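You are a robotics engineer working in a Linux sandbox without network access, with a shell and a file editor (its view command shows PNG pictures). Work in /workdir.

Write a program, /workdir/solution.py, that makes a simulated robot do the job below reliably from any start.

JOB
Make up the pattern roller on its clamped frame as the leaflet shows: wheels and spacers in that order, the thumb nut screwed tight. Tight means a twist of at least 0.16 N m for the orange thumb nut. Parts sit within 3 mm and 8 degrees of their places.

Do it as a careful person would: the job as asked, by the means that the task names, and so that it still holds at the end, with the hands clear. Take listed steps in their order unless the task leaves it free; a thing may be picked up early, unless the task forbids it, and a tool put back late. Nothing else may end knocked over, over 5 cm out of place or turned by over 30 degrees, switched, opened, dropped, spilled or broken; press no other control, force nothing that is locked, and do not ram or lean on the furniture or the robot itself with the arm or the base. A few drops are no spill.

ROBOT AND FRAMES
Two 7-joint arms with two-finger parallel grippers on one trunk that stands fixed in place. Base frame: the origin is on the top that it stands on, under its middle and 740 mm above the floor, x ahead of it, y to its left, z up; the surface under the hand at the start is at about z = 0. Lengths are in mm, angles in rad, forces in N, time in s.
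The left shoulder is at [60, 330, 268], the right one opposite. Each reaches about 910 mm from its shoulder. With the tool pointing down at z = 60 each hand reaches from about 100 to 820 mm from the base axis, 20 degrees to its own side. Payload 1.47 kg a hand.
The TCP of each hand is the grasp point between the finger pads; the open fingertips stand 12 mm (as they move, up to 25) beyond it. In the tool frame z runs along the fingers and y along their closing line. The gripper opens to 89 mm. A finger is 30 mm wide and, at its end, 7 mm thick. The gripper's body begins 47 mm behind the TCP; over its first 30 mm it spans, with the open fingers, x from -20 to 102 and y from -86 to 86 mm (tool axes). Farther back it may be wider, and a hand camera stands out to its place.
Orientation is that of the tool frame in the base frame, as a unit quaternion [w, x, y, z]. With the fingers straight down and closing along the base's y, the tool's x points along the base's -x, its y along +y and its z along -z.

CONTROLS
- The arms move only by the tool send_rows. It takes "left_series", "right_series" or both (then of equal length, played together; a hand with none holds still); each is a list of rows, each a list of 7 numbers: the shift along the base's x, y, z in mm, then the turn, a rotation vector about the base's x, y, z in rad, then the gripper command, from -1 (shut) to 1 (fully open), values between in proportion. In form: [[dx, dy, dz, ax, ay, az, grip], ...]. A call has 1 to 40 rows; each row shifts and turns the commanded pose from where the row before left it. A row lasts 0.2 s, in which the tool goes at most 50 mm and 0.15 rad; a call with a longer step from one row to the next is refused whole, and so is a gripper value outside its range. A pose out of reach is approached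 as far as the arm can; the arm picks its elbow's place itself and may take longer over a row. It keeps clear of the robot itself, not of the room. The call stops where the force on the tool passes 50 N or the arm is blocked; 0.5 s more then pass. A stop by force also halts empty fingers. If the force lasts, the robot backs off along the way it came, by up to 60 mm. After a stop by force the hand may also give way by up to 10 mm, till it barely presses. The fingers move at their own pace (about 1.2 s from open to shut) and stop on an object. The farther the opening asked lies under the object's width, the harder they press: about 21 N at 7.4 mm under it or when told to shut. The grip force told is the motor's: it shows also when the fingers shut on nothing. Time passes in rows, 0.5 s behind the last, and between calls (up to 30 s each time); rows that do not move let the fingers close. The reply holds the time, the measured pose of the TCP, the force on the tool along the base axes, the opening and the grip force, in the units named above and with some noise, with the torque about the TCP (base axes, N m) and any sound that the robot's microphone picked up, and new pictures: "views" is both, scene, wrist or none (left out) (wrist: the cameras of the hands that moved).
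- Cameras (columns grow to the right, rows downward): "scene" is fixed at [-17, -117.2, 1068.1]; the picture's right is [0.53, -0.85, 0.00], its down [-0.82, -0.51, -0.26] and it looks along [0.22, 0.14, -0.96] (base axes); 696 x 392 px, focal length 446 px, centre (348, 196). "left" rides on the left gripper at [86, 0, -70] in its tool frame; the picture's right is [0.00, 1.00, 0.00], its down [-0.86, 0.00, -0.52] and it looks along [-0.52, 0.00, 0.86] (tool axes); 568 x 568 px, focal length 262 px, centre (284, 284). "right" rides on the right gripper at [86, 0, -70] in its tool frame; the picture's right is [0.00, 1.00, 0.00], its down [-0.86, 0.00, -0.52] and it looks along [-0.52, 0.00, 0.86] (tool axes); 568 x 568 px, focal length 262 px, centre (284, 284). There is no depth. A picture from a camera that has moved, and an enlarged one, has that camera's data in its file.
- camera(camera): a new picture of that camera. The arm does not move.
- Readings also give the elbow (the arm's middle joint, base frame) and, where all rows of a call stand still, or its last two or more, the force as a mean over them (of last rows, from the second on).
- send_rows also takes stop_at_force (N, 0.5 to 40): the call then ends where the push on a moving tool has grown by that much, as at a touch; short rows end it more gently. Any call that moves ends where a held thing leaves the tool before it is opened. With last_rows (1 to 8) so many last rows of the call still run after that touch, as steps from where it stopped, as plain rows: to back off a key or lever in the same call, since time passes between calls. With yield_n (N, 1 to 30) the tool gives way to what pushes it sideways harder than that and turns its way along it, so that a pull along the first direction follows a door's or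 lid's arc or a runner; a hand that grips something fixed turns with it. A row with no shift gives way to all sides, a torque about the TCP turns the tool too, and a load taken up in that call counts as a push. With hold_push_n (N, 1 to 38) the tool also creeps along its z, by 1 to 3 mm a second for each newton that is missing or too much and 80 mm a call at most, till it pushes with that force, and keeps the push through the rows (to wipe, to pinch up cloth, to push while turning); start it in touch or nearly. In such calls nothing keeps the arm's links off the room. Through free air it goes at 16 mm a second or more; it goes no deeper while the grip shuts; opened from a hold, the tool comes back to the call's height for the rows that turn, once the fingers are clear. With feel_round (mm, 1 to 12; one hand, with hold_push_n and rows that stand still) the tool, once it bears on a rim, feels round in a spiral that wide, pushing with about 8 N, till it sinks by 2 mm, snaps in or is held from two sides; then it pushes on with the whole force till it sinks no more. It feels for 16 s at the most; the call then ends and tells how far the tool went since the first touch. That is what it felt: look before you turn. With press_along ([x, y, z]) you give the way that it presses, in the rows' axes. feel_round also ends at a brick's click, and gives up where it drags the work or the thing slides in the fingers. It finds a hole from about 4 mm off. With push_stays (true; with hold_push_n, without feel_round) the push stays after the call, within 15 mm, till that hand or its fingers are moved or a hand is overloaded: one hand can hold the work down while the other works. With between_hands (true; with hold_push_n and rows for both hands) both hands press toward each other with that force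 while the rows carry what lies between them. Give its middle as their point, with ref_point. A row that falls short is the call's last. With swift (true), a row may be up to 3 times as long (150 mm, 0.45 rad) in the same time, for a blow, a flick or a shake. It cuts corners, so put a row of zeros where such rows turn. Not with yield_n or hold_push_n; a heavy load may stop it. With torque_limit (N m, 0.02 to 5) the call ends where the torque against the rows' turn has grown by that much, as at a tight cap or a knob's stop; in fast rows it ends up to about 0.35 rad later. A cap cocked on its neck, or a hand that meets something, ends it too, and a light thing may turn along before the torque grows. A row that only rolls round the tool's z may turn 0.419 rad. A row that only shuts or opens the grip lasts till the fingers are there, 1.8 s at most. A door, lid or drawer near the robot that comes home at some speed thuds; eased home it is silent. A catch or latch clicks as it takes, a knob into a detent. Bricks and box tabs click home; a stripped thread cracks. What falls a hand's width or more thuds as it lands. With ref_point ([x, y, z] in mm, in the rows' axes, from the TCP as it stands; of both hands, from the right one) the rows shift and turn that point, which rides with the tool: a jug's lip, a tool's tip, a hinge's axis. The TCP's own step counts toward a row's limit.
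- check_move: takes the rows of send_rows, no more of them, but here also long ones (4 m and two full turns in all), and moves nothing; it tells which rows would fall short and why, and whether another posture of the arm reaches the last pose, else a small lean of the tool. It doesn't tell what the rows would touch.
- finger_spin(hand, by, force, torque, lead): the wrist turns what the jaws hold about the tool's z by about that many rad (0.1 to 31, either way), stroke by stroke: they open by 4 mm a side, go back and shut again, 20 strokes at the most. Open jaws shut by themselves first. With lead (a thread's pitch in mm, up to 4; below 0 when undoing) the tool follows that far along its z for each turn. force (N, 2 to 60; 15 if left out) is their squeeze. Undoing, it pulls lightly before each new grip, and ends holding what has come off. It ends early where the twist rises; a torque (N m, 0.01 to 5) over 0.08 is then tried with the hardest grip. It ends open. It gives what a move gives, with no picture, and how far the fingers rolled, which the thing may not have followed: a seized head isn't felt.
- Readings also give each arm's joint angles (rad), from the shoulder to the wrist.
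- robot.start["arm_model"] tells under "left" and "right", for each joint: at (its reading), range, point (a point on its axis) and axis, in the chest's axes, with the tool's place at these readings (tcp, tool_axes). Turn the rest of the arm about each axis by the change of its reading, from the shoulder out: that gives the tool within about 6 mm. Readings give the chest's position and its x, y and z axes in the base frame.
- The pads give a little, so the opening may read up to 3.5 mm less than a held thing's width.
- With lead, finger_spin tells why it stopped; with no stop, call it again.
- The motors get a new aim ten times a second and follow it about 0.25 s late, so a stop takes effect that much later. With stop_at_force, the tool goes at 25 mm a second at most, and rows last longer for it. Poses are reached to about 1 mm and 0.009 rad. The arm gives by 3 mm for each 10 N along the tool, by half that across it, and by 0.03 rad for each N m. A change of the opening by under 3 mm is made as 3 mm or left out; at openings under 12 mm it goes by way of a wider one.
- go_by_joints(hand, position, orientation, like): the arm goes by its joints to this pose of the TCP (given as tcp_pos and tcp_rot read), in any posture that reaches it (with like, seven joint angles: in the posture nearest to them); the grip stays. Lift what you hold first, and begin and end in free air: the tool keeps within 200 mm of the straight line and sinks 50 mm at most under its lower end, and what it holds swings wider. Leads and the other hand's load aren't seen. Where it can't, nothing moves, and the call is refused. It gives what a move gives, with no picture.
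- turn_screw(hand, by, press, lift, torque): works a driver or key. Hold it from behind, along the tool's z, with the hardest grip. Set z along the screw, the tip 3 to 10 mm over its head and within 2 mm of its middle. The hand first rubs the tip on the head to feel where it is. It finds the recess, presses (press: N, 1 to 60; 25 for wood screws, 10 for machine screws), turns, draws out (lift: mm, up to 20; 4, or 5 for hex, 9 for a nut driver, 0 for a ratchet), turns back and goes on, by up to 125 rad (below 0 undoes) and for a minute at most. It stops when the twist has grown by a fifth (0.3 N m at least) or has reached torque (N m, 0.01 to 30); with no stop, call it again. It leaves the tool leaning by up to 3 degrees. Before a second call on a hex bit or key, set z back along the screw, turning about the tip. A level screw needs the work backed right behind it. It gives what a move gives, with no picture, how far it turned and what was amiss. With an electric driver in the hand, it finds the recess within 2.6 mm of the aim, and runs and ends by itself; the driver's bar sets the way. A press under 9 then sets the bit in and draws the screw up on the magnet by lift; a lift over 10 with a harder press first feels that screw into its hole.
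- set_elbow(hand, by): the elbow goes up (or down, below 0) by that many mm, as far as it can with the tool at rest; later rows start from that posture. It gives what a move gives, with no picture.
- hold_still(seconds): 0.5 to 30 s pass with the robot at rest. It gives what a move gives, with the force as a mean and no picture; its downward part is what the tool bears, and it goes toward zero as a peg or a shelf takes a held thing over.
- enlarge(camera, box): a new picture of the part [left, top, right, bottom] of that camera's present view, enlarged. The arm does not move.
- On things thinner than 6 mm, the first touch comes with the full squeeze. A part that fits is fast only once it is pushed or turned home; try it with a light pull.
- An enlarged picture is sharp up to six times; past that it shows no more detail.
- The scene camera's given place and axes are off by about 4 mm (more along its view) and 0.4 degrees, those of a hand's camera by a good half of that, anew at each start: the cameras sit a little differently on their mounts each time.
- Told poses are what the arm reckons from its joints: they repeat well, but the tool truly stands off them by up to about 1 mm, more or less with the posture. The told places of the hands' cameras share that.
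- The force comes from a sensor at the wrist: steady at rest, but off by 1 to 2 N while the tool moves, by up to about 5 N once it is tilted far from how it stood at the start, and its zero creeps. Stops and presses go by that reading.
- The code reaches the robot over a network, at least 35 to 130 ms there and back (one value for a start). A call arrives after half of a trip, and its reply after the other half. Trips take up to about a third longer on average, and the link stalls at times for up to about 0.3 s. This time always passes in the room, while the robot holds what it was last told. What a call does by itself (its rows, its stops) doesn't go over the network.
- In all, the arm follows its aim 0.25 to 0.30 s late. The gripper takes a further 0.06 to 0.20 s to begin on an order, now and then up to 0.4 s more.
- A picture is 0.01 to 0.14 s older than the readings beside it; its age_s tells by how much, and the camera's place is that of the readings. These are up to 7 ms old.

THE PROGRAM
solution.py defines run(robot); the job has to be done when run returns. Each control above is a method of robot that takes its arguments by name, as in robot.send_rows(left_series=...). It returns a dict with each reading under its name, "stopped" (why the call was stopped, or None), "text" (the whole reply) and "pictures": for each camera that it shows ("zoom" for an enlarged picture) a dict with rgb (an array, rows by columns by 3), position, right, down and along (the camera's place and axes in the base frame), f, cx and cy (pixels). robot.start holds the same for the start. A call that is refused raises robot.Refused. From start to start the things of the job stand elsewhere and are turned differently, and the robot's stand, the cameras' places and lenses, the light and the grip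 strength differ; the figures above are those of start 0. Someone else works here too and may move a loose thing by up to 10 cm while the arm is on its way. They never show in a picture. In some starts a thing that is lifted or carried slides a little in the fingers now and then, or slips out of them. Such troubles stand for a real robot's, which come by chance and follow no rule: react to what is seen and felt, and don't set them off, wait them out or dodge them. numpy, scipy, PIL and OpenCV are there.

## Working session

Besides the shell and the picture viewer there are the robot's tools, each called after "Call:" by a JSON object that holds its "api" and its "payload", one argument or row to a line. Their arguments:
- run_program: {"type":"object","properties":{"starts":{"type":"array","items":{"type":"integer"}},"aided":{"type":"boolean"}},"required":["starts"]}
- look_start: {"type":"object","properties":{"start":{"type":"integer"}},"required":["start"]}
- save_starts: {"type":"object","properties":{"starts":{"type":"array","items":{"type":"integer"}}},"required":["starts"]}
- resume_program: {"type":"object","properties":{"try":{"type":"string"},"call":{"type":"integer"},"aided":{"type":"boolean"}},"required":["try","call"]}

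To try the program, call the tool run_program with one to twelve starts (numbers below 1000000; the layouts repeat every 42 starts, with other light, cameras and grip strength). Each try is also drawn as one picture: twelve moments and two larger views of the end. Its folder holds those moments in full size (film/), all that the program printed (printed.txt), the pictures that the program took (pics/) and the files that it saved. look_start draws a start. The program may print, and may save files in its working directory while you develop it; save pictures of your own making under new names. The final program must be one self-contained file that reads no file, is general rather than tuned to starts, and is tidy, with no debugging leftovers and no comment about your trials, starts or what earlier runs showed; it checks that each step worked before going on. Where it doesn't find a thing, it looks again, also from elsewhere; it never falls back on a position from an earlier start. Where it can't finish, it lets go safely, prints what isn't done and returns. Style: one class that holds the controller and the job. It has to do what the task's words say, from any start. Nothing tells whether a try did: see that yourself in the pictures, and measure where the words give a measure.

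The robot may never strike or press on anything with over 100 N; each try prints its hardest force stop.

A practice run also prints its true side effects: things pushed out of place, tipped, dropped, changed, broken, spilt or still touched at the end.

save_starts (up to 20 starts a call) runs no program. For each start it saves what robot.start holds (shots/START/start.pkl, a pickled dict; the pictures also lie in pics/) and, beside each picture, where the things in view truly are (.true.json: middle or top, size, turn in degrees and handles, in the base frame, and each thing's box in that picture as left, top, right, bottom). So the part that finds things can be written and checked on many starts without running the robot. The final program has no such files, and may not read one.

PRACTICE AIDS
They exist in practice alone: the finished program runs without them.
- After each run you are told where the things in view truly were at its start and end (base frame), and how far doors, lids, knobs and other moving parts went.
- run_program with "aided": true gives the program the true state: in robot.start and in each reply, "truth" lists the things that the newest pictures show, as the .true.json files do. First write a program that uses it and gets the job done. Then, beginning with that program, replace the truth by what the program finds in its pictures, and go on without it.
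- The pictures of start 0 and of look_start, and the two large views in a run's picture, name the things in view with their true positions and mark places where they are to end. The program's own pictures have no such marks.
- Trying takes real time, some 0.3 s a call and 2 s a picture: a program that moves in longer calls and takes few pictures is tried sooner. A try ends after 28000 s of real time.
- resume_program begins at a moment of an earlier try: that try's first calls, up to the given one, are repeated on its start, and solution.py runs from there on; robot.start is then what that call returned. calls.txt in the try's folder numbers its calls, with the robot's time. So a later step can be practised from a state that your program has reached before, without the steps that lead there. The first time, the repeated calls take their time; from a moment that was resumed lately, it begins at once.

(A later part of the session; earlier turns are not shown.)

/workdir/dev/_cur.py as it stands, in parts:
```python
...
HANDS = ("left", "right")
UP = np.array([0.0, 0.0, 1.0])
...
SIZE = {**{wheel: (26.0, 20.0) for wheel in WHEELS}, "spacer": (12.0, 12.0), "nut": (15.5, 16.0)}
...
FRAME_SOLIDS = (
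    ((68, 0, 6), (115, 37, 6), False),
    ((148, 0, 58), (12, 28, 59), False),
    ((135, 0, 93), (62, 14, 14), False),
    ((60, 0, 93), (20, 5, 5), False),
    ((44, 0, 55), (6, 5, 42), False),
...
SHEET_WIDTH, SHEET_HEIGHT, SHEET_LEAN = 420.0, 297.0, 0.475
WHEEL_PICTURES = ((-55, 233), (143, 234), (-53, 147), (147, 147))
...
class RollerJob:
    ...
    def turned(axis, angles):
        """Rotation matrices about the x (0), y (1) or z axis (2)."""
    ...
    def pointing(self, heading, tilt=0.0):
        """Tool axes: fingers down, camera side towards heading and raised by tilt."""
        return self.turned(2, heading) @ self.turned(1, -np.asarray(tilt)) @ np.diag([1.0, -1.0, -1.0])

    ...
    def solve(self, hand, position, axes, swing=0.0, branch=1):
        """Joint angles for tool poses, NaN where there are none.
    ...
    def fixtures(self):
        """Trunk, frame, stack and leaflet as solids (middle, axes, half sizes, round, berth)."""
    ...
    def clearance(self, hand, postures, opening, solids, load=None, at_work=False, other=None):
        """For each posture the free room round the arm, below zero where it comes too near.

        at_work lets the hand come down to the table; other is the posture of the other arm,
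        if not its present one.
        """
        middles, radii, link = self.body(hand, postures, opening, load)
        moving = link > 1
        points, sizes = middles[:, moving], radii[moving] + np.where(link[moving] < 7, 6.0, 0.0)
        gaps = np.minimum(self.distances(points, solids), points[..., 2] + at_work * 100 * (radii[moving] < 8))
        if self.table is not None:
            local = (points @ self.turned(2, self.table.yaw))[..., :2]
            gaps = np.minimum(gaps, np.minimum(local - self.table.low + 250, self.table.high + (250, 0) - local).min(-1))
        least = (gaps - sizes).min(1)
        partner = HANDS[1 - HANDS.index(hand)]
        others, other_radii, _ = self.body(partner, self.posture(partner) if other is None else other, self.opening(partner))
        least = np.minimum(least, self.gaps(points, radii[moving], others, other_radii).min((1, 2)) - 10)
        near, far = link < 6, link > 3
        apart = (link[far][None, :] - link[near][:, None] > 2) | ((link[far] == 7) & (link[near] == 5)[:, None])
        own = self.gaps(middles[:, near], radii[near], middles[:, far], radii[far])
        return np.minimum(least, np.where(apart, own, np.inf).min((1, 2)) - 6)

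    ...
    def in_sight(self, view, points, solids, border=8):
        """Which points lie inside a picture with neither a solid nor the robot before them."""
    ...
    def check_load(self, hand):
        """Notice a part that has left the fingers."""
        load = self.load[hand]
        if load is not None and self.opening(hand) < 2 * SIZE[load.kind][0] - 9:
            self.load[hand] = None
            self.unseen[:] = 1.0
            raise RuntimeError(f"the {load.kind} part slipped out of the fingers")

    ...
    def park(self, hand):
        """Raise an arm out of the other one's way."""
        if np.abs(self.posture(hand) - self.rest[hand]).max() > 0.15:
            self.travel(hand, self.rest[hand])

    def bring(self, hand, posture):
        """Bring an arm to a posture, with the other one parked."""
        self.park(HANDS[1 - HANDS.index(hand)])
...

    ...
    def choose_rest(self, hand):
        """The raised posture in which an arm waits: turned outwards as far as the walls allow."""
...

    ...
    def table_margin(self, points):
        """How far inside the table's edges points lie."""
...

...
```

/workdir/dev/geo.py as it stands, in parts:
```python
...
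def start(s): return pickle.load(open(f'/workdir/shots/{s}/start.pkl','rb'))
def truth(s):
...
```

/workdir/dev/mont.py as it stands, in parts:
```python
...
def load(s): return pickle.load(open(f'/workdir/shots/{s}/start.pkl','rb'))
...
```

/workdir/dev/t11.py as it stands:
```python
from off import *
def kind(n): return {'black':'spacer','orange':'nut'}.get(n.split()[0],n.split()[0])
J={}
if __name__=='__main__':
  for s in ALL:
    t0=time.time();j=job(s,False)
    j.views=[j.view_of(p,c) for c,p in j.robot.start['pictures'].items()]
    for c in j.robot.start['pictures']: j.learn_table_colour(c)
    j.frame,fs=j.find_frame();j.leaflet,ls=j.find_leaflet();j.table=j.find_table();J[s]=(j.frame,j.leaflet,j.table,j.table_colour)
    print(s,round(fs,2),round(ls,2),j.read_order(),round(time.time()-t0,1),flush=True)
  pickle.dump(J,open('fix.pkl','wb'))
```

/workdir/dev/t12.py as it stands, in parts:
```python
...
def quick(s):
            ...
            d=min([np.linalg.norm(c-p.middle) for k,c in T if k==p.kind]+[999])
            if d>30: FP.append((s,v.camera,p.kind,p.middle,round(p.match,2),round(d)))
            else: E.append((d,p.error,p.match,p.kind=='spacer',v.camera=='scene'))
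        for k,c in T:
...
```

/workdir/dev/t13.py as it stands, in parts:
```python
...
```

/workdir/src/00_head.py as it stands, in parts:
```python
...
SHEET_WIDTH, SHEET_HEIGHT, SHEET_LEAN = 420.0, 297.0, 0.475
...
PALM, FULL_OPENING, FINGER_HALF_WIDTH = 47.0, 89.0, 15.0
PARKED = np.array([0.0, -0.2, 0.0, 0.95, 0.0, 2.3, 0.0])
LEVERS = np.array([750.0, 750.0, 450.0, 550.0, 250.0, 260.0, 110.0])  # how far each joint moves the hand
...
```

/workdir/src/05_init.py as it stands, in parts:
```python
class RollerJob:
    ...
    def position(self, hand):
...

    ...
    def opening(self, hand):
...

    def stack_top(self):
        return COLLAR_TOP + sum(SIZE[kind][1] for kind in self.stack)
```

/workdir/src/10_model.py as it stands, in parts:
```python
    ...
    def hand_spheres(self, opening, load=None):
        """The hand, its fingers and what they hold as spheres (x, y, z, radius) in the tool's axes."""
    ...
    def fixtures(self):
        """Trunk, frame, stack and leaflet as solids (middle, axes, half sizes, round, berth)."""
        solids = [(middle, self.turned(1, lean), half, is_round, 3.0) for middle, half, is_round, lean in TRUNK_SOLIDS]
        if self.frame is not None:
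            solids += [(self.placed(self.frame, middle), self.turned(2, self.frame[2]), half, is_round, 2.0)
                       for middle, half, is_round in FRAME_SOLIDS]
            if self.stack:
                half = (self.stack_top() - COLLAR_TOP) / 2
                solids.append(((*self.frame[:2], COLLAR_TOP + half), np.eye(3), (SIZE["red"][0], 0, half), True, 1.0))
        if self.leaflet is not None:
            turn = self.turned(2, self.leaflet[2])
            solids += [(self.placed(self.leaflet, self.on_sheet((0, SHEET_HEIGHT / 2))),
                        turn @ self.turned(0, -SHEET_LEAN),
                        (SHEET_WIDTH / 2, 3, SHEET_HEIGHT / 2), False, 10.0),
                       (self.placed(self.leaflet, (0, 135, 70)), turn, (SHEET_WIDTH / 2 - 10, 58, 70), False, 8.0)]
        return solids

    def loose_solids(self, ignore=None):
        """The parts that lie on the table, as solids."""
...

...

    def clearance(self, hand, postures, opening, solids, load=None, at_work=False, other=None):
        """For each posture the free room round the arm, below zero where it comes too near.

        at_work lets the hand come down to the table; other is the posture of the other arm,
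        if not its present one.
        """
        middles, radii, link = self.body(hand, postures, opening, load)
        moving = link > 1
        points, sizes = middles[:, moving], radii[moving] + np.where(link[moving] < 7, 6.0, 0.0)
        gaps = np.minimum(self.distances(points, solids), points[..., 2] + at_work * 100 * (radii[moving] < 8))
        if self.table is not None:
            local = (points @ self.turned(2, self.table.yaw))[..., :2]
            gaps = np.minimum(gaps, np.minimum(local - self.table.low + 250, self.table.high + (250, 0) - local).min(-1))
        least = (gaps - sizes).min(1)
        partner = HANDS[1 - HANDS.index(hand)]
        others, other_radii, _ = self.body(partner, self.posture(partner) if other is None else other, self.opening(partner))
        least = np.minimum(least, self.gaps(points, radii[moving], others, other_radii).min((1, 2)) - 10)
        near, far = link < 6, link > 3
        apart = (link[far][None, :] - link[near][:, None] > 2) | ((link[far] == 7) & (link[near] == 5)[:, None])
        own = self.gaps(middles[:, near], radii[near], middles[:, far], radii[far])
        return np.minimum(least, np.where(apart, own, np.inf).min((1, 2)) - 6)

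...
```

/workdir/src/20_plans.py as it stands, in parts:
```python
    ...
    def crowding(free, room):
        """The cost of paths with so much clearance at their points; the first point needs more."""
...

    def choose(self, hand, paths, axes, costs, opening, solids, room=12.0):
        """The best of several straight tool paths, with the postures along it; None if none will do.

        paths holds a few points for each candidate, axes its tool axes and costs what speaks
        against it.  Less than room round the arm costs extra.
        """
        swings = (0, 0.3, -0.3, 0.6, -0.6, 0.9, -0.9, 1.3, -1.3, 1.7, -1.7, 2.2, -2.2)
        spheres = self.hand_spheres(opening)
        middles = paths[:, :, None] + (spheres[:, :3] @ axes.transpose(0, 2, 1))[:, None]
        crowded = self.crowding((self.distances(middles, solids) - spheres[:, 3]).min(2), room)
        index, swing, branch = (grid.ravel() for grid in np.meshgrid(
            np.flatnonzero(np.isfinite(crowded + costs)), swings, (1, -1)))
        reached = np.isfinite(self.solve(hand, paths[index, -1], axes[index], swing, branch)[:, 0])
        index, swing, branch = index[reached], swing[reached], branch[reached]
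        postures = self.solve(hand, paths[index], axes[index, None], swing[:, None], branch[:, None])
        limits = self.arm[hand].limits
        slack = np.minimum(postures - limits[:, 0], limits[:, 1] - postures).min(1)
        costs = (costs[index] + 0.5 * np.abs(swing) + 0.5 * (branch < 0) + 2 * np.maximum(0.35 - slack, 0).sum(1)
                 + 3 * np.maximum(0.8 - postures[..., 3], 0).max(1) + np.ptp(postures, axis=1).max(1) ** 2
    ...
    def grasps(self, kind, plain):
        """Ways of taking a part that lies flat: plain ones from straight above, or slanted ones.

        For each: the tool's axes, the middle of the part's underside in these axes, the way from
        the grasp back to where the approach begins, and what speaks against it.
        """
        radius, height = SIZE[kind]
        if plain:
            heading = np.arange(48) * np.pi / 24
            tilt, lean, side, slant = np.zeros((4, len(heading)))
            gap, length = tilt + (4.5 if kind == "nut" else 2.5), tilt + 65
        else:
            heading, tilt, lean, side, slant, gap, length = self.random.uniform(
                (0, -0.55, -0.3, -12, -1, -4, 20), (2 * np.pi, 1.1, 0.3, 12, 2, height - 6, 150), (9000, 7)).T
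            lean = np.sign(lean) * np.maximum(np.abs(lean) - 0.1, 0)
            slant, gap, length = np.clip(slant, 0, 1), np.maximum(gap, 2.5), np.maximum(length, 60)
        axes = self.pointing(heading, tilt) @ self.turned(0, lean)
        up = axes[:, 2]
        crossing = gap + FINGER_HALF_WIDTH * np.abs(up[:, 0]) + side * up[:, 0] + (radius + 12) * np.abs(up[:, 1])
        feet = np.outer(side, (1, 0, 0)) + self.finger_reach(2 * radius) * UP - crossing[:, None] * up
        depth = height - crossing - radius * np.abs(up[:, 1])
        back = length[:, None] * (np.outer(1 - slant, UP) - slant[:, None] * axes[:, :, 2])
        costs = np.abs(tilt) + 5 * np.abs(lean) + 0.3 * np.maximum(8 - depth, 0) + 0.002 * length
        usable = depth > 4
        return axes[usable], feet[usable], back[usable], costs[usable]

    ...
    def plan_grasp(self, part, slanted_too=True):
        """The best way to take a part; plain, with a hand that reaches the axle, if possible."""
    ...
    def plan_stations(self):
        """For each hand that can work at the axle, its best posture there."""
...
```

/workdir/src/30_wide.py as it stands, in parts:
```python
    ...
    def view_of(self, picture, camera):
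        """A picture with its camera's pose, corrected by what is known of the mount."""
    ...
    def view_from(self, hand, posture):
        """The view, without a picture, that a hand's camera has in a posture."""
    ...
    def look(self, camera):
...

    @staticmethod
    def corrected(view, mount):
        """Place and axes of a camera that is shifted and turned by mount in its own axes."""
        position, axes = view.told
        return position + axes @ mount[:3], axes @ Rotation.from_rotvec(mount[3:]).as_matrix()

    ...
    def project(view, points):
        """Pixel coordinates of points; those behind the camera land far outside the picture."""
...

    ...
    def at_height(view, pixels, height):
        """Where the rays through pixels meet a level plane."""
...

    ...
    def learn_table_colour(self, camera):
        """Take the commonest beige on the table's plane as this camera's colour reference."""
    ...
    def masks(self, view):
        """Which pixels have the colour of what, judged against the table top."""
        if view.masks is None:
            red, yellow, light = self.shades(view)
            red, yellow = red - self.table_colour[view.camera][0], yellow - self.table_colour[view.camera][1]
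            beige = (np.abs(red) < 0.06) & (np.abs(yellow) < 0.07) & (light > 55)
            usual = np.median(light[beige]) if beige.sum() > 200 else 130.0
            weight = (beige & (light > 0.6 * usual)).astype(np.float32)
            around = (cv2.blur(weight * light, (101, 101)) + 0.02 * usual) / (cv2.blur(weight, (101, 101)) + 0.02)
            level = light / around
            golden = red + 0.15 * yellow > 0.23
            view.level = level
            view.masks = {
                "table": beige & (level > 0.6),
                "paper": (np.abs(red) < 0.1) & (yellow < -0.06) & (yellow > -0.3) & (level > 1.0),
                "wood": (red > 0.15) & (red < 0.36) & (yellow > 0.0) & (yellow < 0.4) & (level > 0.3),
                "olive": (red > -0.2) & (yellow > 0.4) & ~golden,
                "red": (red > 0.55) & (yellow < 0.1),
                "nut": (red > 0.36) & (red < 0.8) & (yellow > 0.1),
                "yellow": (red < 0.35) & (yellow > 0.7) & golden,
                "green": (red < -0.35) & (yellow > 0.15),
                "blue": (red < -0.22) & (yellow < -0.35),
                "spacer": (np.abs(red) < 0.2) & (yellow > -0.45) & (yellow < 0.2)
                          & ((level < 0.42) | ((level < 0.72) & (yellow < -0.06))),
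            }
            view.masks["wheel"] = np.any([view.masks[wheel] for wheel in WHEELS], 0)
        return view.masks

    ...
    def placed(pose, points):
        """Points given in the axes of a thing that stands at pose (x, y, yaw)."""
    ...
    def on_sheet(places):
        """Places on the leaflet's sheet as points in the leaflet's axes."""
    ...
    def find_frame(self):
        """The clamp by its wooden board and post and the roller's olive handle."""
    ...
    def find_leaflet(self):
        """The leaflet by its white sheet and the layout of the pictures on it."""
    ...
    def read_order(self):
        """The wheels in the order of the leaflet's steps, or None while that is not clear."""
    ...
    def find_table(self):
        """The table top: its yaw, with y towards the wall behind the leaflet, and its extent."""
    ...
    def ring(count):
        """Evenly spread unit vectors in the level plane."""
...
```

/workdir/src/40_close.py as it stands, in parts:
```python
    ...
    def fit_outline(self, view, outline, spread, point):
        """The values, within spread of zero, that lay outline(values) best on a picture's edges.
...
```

View /workdir/view/a.png

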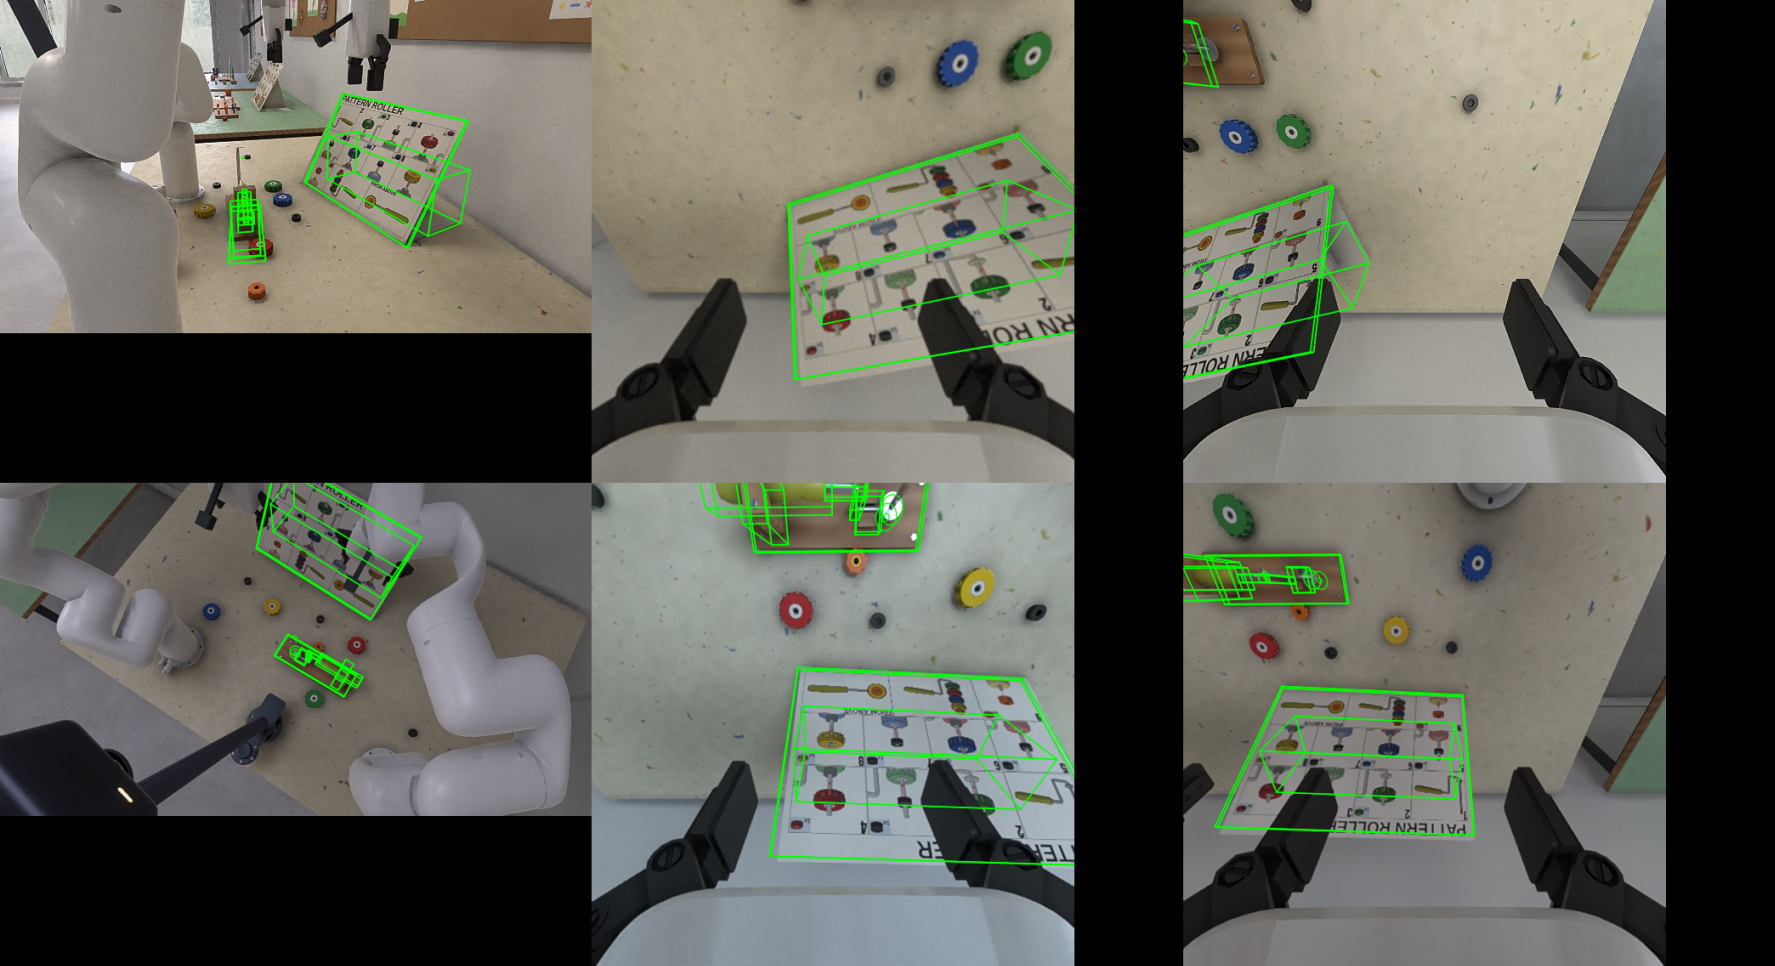

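```bash
cd /workdir; python3 - <<'E'
p='/workdir/src/30_wide.py';s=open(p).read()
s=s.replace('''            view.level = level
''','')
s=s.replace('''                "spacer": (np.abs(red) < 0.2) & (yellow > -0.45) & (yellow < 0.2)
                          & ((level < 0.42) | ((level < 0.72) & (yellow < -0.06))),
            }
''','''                "black": (np.abs(red) < 0.2) & (yellow > -0.45) & (yellow < 0.2) & (level < 0.42),
                "grey": (np.abs(red) < 0.13) & (yellow > -0.45) & (yellow < -0.06) & (level < 0.72),
            }
            view.masks["spacer"] = view.masks["black"] | view.masks["grey"]
''')
open(p,'w').write(s)
p='/workdir/src/40_close.py';s=open(p).read()
s+='''
    def refine_frame(self, view):
        """Turn the frame's model about the axle until the board's edges fit a picture."""
        (middle, _, _), (length, width, half), _ = FRAME_SOLIDS[0]
        lines = np.array([np.linspace((middle + start * length, side * width, 2 * half),
                                      (middle + end * length, side * width, 2 * half), 17)
                          for side in (-1, 1) for start, end in ((-0.9, 0), (0, 0.9))])

        def outline(turns):
            return lines @ self.turned(2, self.frame[2] + turns).swapaxes(2, 3) + [*self.frame[:2], 0]

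        turn, score = self.fit_outline(view, outline, np.array([0.08]), np.array([*self.frame[:2], 0]))
        if score > 0.25:
            self.frame[2] += turn[0]
'''
open(p,'w').write(s)
E
cat > src/50_survey.py <<'E'
    # ------------------------------------------------------------------ looking round

    def survey(self):
        """Find the frame, the leaflet and the parts; tell the order in which the wheels go on."""
        self.views = [self.view_of(picture, camera) for camera, picture in self.robot.start["pictures"].items()]
        self.find_fixtures()
        for hand in HANDS:
            self.park(hand)
        self.views += [self.look(camera) for camera in self.mount]
        for _ in range(10):
            before = self.frame
            self.find_fixtures()
            if self.table is None:
                points = self.spots
                weights = np.prod([1 - 0.8 * self.coverage(view, points) for view in self.views], 0)
            elif len(self.views) < 7 or before is None or np.linalg.norm((self.frame - before) * (1, 1, 150)) > 15:
                points, weights = self.placed(self.frame, (68, 0, 30) + self.ring(24) * (150, 80, 0)), np.ones(24)
            elif self.read_order() is None:
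                points = self.placed(self.leaflet, self.on_sheet(WHEEL_PICTURES) - (0, 15, 0))
                weights = self.random.uniform(size=len(points))
            else:
                break
            self.views.append(self.look_at(points, weights))
        else:
            raise RuntimeError("the frame and the leaflet's steps could not be made out")
        self.spots = self.spots[self.table_margin(self.spots) > 0]
        self.unseen = np.ones(len(self.spots))
        for view in self.views:
            self.note_parts(view)
        return self.read_order()

    def find_fixtures(self):
        """Fit the frame, the leaflet and the table to all the survey's pictures so far."""
        for camera in self.mount:
            self.learn_table_colour(camera)
        self.frame, self.leaflet = (pose if score > 0.33 else None for pose, score in (self.find_frame(), self.find_leaflet()))
        self.table = None if self.frame is None or self.leaflet is None else self.find_table()
        self.rest = {hand: self.choose_rest(hand) for hand in HANDS}

    def coverage(self, view, points):
        """For each point, the chance that a small thing there would be noticed in a view."""
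        grain = np.linalg.norm(points - view.position, axis=-1) / view.f
        return self.in_sight(view, points, self.fixtures()) * np.clip(1.3 - grain / 3.5, 0, 0.97)

    def look_at(self, points, weights):
        """Bring a hand's camera to where it shows the most of some weighted points, and look."""
        points = points[self.random.choice(len(points), 400, p=weights / weights.sum())]
        lowest = 250 if self.table is not None else SHEET_HEIGHT + 50
        choices = []
        for hand in HANDS:
            heading, tilt, distance, swing = self.random.uniform(
                (0, -0.3, 180, -0.6), (2 * np.pi, 1.0, 520, 0.6), (len(points), 4)).T
            axes = self.pointing(heading, tilt)
            places = points - distance[:, None] * (axes @ (-0.2, 0, 1)) - axes @ (70, 0, 0)
            postures = self.solve(hand, places, axes, swing)
            postures = postures[np.isfinite(postures[:, 0]) & (places[:, 2] > lowest)]
            free = self.clearance(hand, postures, self.opening(hand), self.fixtures(), self.load[hand],
                                  other=self.rest[self.partner(hand)])
            choices += [(self.coverage(self.view_from(hand, posture), points).mean()
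                         * np.exp(-0.02 * np.abs(posture - self.posture(hand)).sum()), hand, posture)
                        for posture in postures[free > 40]]
        if not choices:
            raise RuntimeError("there is no room to look from")
        _, hand, posture = max(choices, key=lambda choice: choice[0])
        self.bring(hand, posture)
        return self.look(hand)

    def search(self, kinds, looks):
        """Look over the table until parts of these kinds are known; tell whether they are."""
        def known():
            return all(sum(part.kind == kind for part in self.parts) >= kinds.count(kind) for kind in kinds)

        for turn in range(looks):
            if not known():
                self.note_parts(self.look_at(self.spots + 10 * UP, self.unseen + 1e-4) if turn else self.look("scene"))
        return known()

    def suspect(self, place):
        """Take the table as unseen again, above all round a place."""
        distances = np.linalg.norm(self.spots[:, :2] - place[:2], axis=1)
        self.unseen = np.maximum(self.unseen, 0.05 + np.exp(-(distances / 180) ** 2))

    # ------------------------------------------------------------------ the loose parts

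    def silhouette(self, view, kind, middle, extra=0.0):
        """The outline in pixels that a part has when it lies flat with its middle at a point."""
        radius, height = SIZE[kind]
        rims = middle + np.vstack([(radius + extra) * self.ring(16) + side * height / 2 * UP for side in (-1, 1)])
        return cv2.convexHull(self.project(view, rims).astype(np.float32))

    def blobs(self, view, colour):
        """The compact patches of a colour in a picture: their outlines, areas and middles."""
        mask = cv2.morphologyEx(self.masks(view)[colour].astype(np.uint8), cv2.MORPH_CLOSE, np.ones((3, 3)))
        for contour in cv2.findContours(mask, cv2.RETR_EXTERNAL, cv2.CHAIN_APPROX_SIMPLE)[0]:
            corners = contour + np.array([(0.5, 0), (0, 0.5), (-0.5, 0), (0, -0.5)])
            outline = cv2.convexHull(corners.reshape(-1, 2).astype(np.float32))
            moments = cv2.moments(outline)
            if 25 < moments["m00"] < 2.5 * cv2.contourArea(contour):
                yield outline, moments["m00"], np.array([moments["m10"], moments["m01"]]) / moments["m00"]

    def spot_parts(self, view):
        """The parts on the table that a picture shows, by their colour, size and shape."""
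        found, solids = [], self.fixtures()
        feet = [(self.arm[hand].shoulder * (1, 1, 0), np.eye(3), (72, 0, 100), True, 0.0) for hand in HANDS]
        for kind, colour in (*zip(SIZE, SIZE), ("spacer", "black"), ("spacer", "grey")):
            radius, height = SIZE[kind]
            for outline, area, pixel in self.blobs(view, colour):
                middle = self.at_height(view, pixel, height / 2)
                distance = np.linalg.norm(middle - view.position)
                if distance > 4 * view.f or self.table_margin(middle) < 0:
                    continue
                expected = self.silhouette(view, kind, middle)
                shared = cv2.intersectConvexConvex(outline, expected)[0]
                match = shared / (area + cv2.contourArea(expected) - shared)
                if (match > 0.5 and self.in_sight(view, middle + height / 2 * UP, solids)[0]
                        and self.distances(middle[None], solids + feet)[0] > 0):
                    error = 2 + 0.012 * distance + 1.5 * radius * (1 - match)
                    found.append(Record(kind=kind, middle=middle, error=error))
        return [part for part in found if not any(
            other.error < part.error and np.linalg.norm(other.middle - part.middle) < 18 for other in found)]

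    def is_gone(self, view, part):
        """Whether a picture clearly shows that a part is not where it was."""
        region = np.zeros(view.rgb.shape[:2], np.uint8)
        if self.coverage(view, part.middle + (SIZE[part.kind][0] + part.error) * self.ring(8)).min() < 0.5:
            return False
        cv2.fillConvexPoly(region, self.silhouette(view, part.kind, part.middle, part.error).astype(np.int32), 1)
        coloured = self.masks(view)[part.kind][region > 0].sum()
        return coloured < 0.25 * cv2.contourArea(self.silhouette(view, part.kind, part.middle))

    def note_parts(self, view):
        """Bring the list of loose parts up to date with a picture."""
        found, kept = self.spot_parts(view), []
        for part in sorted(self.parts, key=lambda part: part.error):
            distances = [np.linalg.norm(other.middle - part.middle) - other.error if other.kind == part.kind else np.inf
                         for other in found]
            if min(distances, default=np.inf) < part.error:
                again = found.pop(np.argmin(distances))
                if again.error < part.error:
                    part.middle, part.error = again.middle, again.error
            elif self.is_gone(view, part):
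                self.suspect(part.middle)
                continue
            kept.append(part)
        self.parts = kept + found
        self.unseen *= 1 - self.coverage(view, self.spots + 10 * UP)
E
python3 - <<'E'
import re
for f in ('10_model','15_motion','20_plans'):
    p=f'/workdir/src/{f}.py';s=open(p).read()
    s=s.replace('HANDS[1 - HANDS.index(hand)]','self.partner(hand)')
    s=s.replace("            self.unseen[:] = 1.0\n","            self.suspect(self.position(hand))\n")
    open(p,'w').write(s)
p='/workdir/src/05_init.py';s=open(p).read()
s=s.replace('''    def stack_top(self):''','''    @staticmethod
    def partner(hand):
        return HANDS[1 - HANDS.index(hand)]

    def stack_top(self):''')
open(p,'w').write(s)
E
cd dev; sed -i 's/round(p.match,2)/round(p.error,2)/; s/p.error,p.match/p.error,p.error/; s/cov>0.6/cov>0.5/' t12.py; python3 t11.py > t11.txt; python3 t12.py; python3 t13.py
```

```text
985 [0.3  0.58 0.95 1.16] [ 8.21  9.76 14.65 23.29]
FP 2
(44, 'scene', 'spacer', array([ 515.73, -477.39,    6.  ]), np.float64(17.17), 469)
(44, 'scene', 'spacer', array([ 515.73, -477.39,    6.  ]), np.float64(17.17), 469)
MISS 1
(35, 'scene', 'yellow', array([211., 191.,  10.]), np.float64(0.64))
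```

View /workdir/view/a.png

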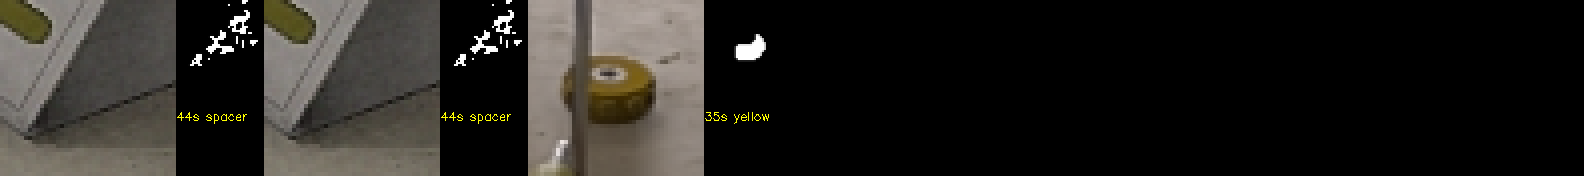

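```bash
cd /workdir; python3 - <<'E'
p='/workdir/src/50_survey.py';s=open(p).read()
s=s.replace('''        return [part for part in found if not any(
            other.error < part.error and np.linalg.norm(other.middle - part.middle) < 18 for other in found)]
''','''        found.sort(key=lambda part: part.error)
        return [part for rank, part in enumerate(found)
                if all(np.linalg.norm(other.middle - part.middle) > 18 for other in found[:rank])]
''')
s=s.replace('''            distances = [np.linalg.norm(other.middle - part.middle) - other.error if other.kind == part.kind else np.inf
                         for other in found]
            if min(distances, default=np.inf) < part.error:
                again = found.pop(np.argmin(distances))
                if again.error < part.error:
                    part.middle, part.error = again.middle, again.error
''','''            apart = [np.linalg.norm(other.middle - part.middle) - other.error - part.error
                     if other.kind == part.kind else np.inf for other in found]
            if min(apart, default=np.inf) < SIZE[part.kind][0]:
                again = found.pop(np.argmin(apart))
                if again.error < part.error or min(apart) > 0:
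                    part.middle, part.error = again.middle, again.error
''')
open(p,'w').write(s)
p='/workdir/src/10_model.py';s=open(p).read()
s=s.replace('''            solids += [(self.placed(self.leaflet, self.on_sheet((0, SHEET_HEIGHT / 2))),
                        turn @ self.turned(0, -SHEET_LEAN),
                        (SHEET_WIDTH / 2, 3, SHEET_HEIGHT / 2), False, 10.0),
''','''            leaning = turn @ self.turned(0, -SHEET_LEAN)
            solids += [(self.placed(self.leaflet, self.on_sheet((0, SHEET_HEIGHT / 2))) + 20 * leaning[:, 1], leaning,
                        (SHEET_WIDTH / 2, 23, SHEET_HEIGHT / 2), False, 10.0),
''')
s=s.replace('''    def clearance(self''','''    def hand_room(self, paths, axes, opening, solids):
        """The free room round the bare hand at the points of paths, each with its own tool axes."""
        spheres = self.hand_spheres(opening)
        middles = paths[..., None, :] + (spheres[:, :3] @ axes.swapaxes(-1, -2))[..., None, :, :]
        return (self.distances(middles, solids) - spheres[:, 3]).min(-1)

    def clearance(self''')
open(p,'w').write(s)
p='/workdir/src/20_plans.py';s=open(p).read()
s=s.replace('''        spheres = self.hand_spheres(opening)
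        middles = paths[:, :, None] + (spheres[:, :3] @ axes.transpose(0, 2, 1))[:, None]
        crowded = self.crowding((self.distances(middles, solids) - spheres[:, 3]).min(2), room)
''','''        crowded = self.crowding(self.hand_room(paths, axes, opening, solids), room)
''')
s=s.replace('''        usable = depth > 4
''','''        sight = np.einsum("nji,nj->ni", axes, -back) + feet - LENS
        usable = (depth > 4) & (np.abs(np.arctan2(-sight[:, 0], sight[:, 2]) - 0.4) < 0.45)
''')
open(p,'w').write(s)
p='/workdir/src/00_head.py';s=open(p).read()
s=s.replace('''PARKED =''','''LENS = np.array([86.0, 0.0, -70.0])
PARKED =''')
open(p,'w').write(s)
E
grep -E "finger_spin|orange" runs/015_start1/log.txt | cut -c1-330; cd dev; cat > t2.py <<'E'
from t12 import *
def setup(s):
    j=quick(s)
    j.parts=[Record(kind=kind(t['name']),middle=np.array(t['centre']),error=3) for t in truth(s) if t['name']!='leaflet']
    j.rest={h:j.choose_rest(h) for h in HANDS};j.stations=j.plan_stations()
    j.spots=j.spots[j.table_margin(j.spots)>0];j.unseen=np.zeros(len(j.spots))
    return j
def show(j,part):
    p=j.plan_grasp(part)
    if p is None: return 'NONE',99
    c=j.clearance(p.hand,p.postures,p.opening,j.fixtures()+j.loose_solids(part),at_work=True,other=j.rest[j.partner(p.hand)]).min()
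    return f"{p.hand[0]}{p.cost:.1f}c{c:.0f}"+('' if p.direct else f"(t{np.arcsin(p.axes[2,0]):.1f},l{np.arcsin(p.axes[2,1]):.2f})"),p.total
if __name__=='__main__':
  for s in [int(a) for a in sys.argv[1:]] or range(42):
    t0=time.time();j=setup(s);o=f"{s} "
    j.stack='green spacer red spacer blue spacer yellow'.split()
    for h,st in j.stations.items():
        q=j.solve(h,np.array([*j.frame[:2],177]),st.axes) if 0 else st.postures[1]
        Q=np.tile(q,(25,1));Q[:,6]=np.linspace(-3,3,25)
        c=j.clearance(h,Q,46,j.fixtures(),other=j.rest[j.partner(h)]);o+=f"{h[0]}{st.cost:.1f}"+(f" q7={q[6]:.1f} "+''.join('#' if x<0 else '+' if x<10 else '.' for x in c) if c.min()<10 else '')+' '
    o+='|'
    for part in j.parts:
        j.stack=[];a,ta=show(j,part)
        j.stack='green spacer red spacer blue spacer yellow'.split()[:{'green':0,'red':2,'blue':4,'yellow':6,'nut':7,'spacer':5}[part.kind]]
        b,tb=show(j,part) if np.linalg.norm(part.middle[:2]-j.frame[:2])<250 else (a,ta)
        if ta>2 or tb>2: o+=f" {part.kind}:{a}"+(f"=>{b}" if tb>ta+.5 else '')
    print(o,round(time.time()-t0),flush=True)
E
(python3 t2.py $(seq 0 20) > a.txt & python3 t2.py $(seq 21 41) > b.txt; wait); cat a.txt b.txt
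```

```text
    [{'name': 'orange thumb nut', 'centre': [315.0, 223.0, 165.0], 'size': [31.0, 31.0, 16.0], 'yaw': 151.0, 'tilt': 0, 'foot_top_z': [157.0, 173.0]}] [ 1.07  0.5   0.09  1.49 -0.04  1.15 -2.24]
203 353.3 finger_spin r {'by': 3.14, 'lead': 1.25, 'torque': 0.2}   -> [315.4 222.6 184.3] F [0.0, 0.2, -0.2] Tz 0.01 w 45.6 0.0 {'fingers rolled': 3.142, 'strokes': 2}
    [{'name': 'orange thumb nut', 'centre': [315.0, 223.0, 164.0], 'size': [31.0, 31.0, 16.0], 'yaw': -29.0, 'tilt': 0, 'foot_top_z': [156.0, 172.0]}] [ 1.19  0.51 -0.07  1.48  0.04  1.15  0.85]
205 371.9 finger_spin r {'by': 3.14, 'lead': 1.25, 'torque': 0.2}   -> [315.9 222.5 183.7] F [0.2, 0.4, -0.2] Tz 0.01 w 45.6 0.1 {'fingers rolled': 3.142, 'strokes': 3}
    [{'name': 'orange thumb nut', 'centre': [315.0, 223.0, 163.0], 'size': [31.0, 31.0, 16.0], 'yaw': 151.0, 'tilt': 0, 'foot_top_z': [155.0, 171.0]}] [ 1.13  0.51  0.02  1.48 -0.01  1.15  0.89]
207 401.4 finger_spin r {'by': 6.28, 'lead': 1.25, 'torque': 0.2}   -> [314.7 222.5 182.8] F [-0.3, 0.2, -0.4] Tz 0.01 w 45.6 0.1 {'fingers rolled': 6.283, 'strokes': 4}
    [{'name': 'orange thumb nut', 'centre': [315.0, 223.0, 162.0], 'size': [31.0, 31.0, 16.0], 'yaw': 151.0, 'tilt': 0, 'foot_top_z': [154.0, 170.0]}] [ 1.04  0.51  0.14  1.48 -0.08  1.16  0.93]
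209 454.8 finger_spin r {'by': 12.56, 'lead': 1.25, 'torque': 0.2}   -> [315.  222.5 179.9] F [0.1, 0.4, -0.5] Tz 0.0 w 45.6 0.2 {'fingers rolled': 12.566, 'strokes': 6}
    [{'name': 'orange thumb nut', 'centre': [315.0, 223.0, 160.0], 'size': [31.0, 31.0, 16.0], 'yaw': 151.0, 'tilt': 0, 'foot_top_z': [152.0, 168.0]}] [ 0.96  0.52  0.23  1.49 -0.13  1.15  0.97]
0 l0.1 r0.0 | blue:l2.6c22 spacer:r2.5c21 nut:l2.4c5(t-0.1,l0.00) 9
1 l0.3 r0.0 | spacer:l2.6c23 2
2 l0.0 q7=0.6 ...............+###+..... r0.5 | spacer:r2.6c13=>r3.4c6 5
3 l0.0 r0.0 | nut:r2.5c29 3
4 l0.0 r0.0 | green:l2.5c25 2
5 l0.3 r0.0 | red:l2.6c22 spacer:r2.8c5(t-0.2,l-0.03)=>r4.5c1(t-0.3,l0.00) 7
6 l0.0 r0.1 | green:l1.1c13(t-0.5,l0.00) blue:l3.0c35 11
7 l0.2 r0.0 | green:r0.7c15(t-0.2,l0.00) 8
8 l0.3 r0.0 | nut:l2.6c23 2
9 l0.0 r0.0 | green:l0.7c37(t-0.3,l0.00) spacer:l1.5c35(t0.7,l-0.01) spacer:l2.6c2 nut:r2.4c2=>l0.9c12(t-0.3,l0.00) 9
10 l0.0 q7=0.6 ...............+###+..... r0.5 | spacer:r1.7c8(t-0.5,l0.00) 5
11 l0.1 r0.0 | spacer:r1.9c3=>r3.7c-1 spacer:r1.2c37(t-0.5,l0.00) 5
12 l0.0 q7=2.1 ...............#####..... r0.6 | green:r2.6c12 spacer:l2.0c3=>l1.4c8(t-0.1,l-0.04) spacer:l1.2c9(t-0.3,l0.00) yellow:l0.8c10(t0.4,l0.00) 17
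13 l0.8 q7=-2.3 ##+.....................# r0.0 q7=-0.8 ...######...+....+++....+ | green:l2.2c19 yellow:r0.4c11=>r2.4c2 2
14 l0.1 r0.0 | green:l0.7c41(t-0.3,l0.00) spacer:l0.5c34(t-0.1,l0.00) spacer:r0.5c9=>r2.6c2 spacer:r0.8c8=>r3.7c-1 11
15 l0.0 r0.2 | green:r2.5c23 yellow:l1.5c5=>l2.6c2 nut:l4.4c-2 14
16 l0.0 r0.0 | spacer:l1.2c37(t0.5,l0.00) spacer:r1.3c7(t-0.2,l0.00) 8
17 l0.4 r0.0 | green:l2.3c39 spacer:l2.6c20 red:r2.7c21 yellow:l2.6c12 nut:r1.7c5(t0.4,l-0.00) 10
18 l0.0 r0.3 | 2
19 l0.0 r0.0 | green:l2.1c17 red:r2.6c19 spacer:l2.4c14 spacer:l1.6c10(t-0.2,l0.00) 6
20 l0.3 r0.0 q7=-2.7 ........+................ | green:r2.6c2 spacer:r2.3c15 2
21 l0.0 r0.1 | spacer:l2.0c4 nut:r2.7c22 3
22 l0.0 r0.0 | spacer:l1.2c37(t0.5,l0.00) spacer:r1.7c9(t-0.4,l0.00) 7
23 l0.0 r0.3 | 1
24 l0.1 r0.0 | blue:l0.9c39(t-0.4,l0.00) nut:r0.4c11=>l0.5c10(t-0.1,l0.00) 8
25 l0.0 r0.1 | red:r1.1c25(t-0.5,l0.02) blue:r2.7c35 5
26 l0.0 r0.0 | spacer:r1.1c9(t-0.2,l0.00) yellow:l2.5c31 nut:r2.9c20 7
27 l0.0 r0.1 | spacer:r0.7c12(t-0.3,l0.00) 5
28 l0.0 q7=-2.2 ##+.....................# r1.6 q7=-0.2 +###++######++##+++#####+ | green:l3.2c21 spacer:l2.7c14 spacer:l0.7c19(t0.1,l0.00) nut:r0.7c14(t-0.2,l0.00) 13
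29 l0.0 r0.1 | red:r3.7c5 nut:r2.2c19 10
30 l0.1 r0.0 | blue:l0.4c38(t-0.0,l0.00) nut:r0.6c10(t-0.2,l0.00) 11
31 l0.0 r0.0 | spacer:l2.5c24 3
32 l0.0 r0.1 | nut:l0.6c13(t0.2,l0.00) 9
33 l0.5 r0.0 q7=-2.7 ......+##................ | spacer:r1.2c12(t-0.3,l0.00) red:l1.6c6(t-0.5,l0.00) yellow:l2.6c19 18
34 l0.0 r0.1 | blue:l2.4c27 nut:l1.2c13(t-0.4,l0.00) 12
35 l0.0 r0.0 | red:r2.6c22 2
36 l0.0 r0.1 | spacer:r0.8c12(t-0.3,l0.00) red:l2.1c4 spacer:l1.3c8(t-0.3,l0.00) nut:l2.8c2 11
37 l0.0 q7=2.6 .+++..#####+..+++...++... | blue:l2.4c31 2
38 l0.1 r0.0 | blue:l0.6c39(t-0.2,l0.00) yellow:l0.5c11(t-0.1,l0.00) 12
39 l0.0 r0.0 | spacer:l0.9c10(t-0.1,l0.00) yellow:l1.2c12(t0.4,l0.04) nut:r2.7c20 13
40 l0.8 q7=-2.3 ##+....................+# r0.0 q7=-0.8 ...#####+..++....+++....+ | spacer:l2.3c37 spacer:r2.2c10(t0.8,l0.00) 5
41 l0.0 r0.3 | 1
```

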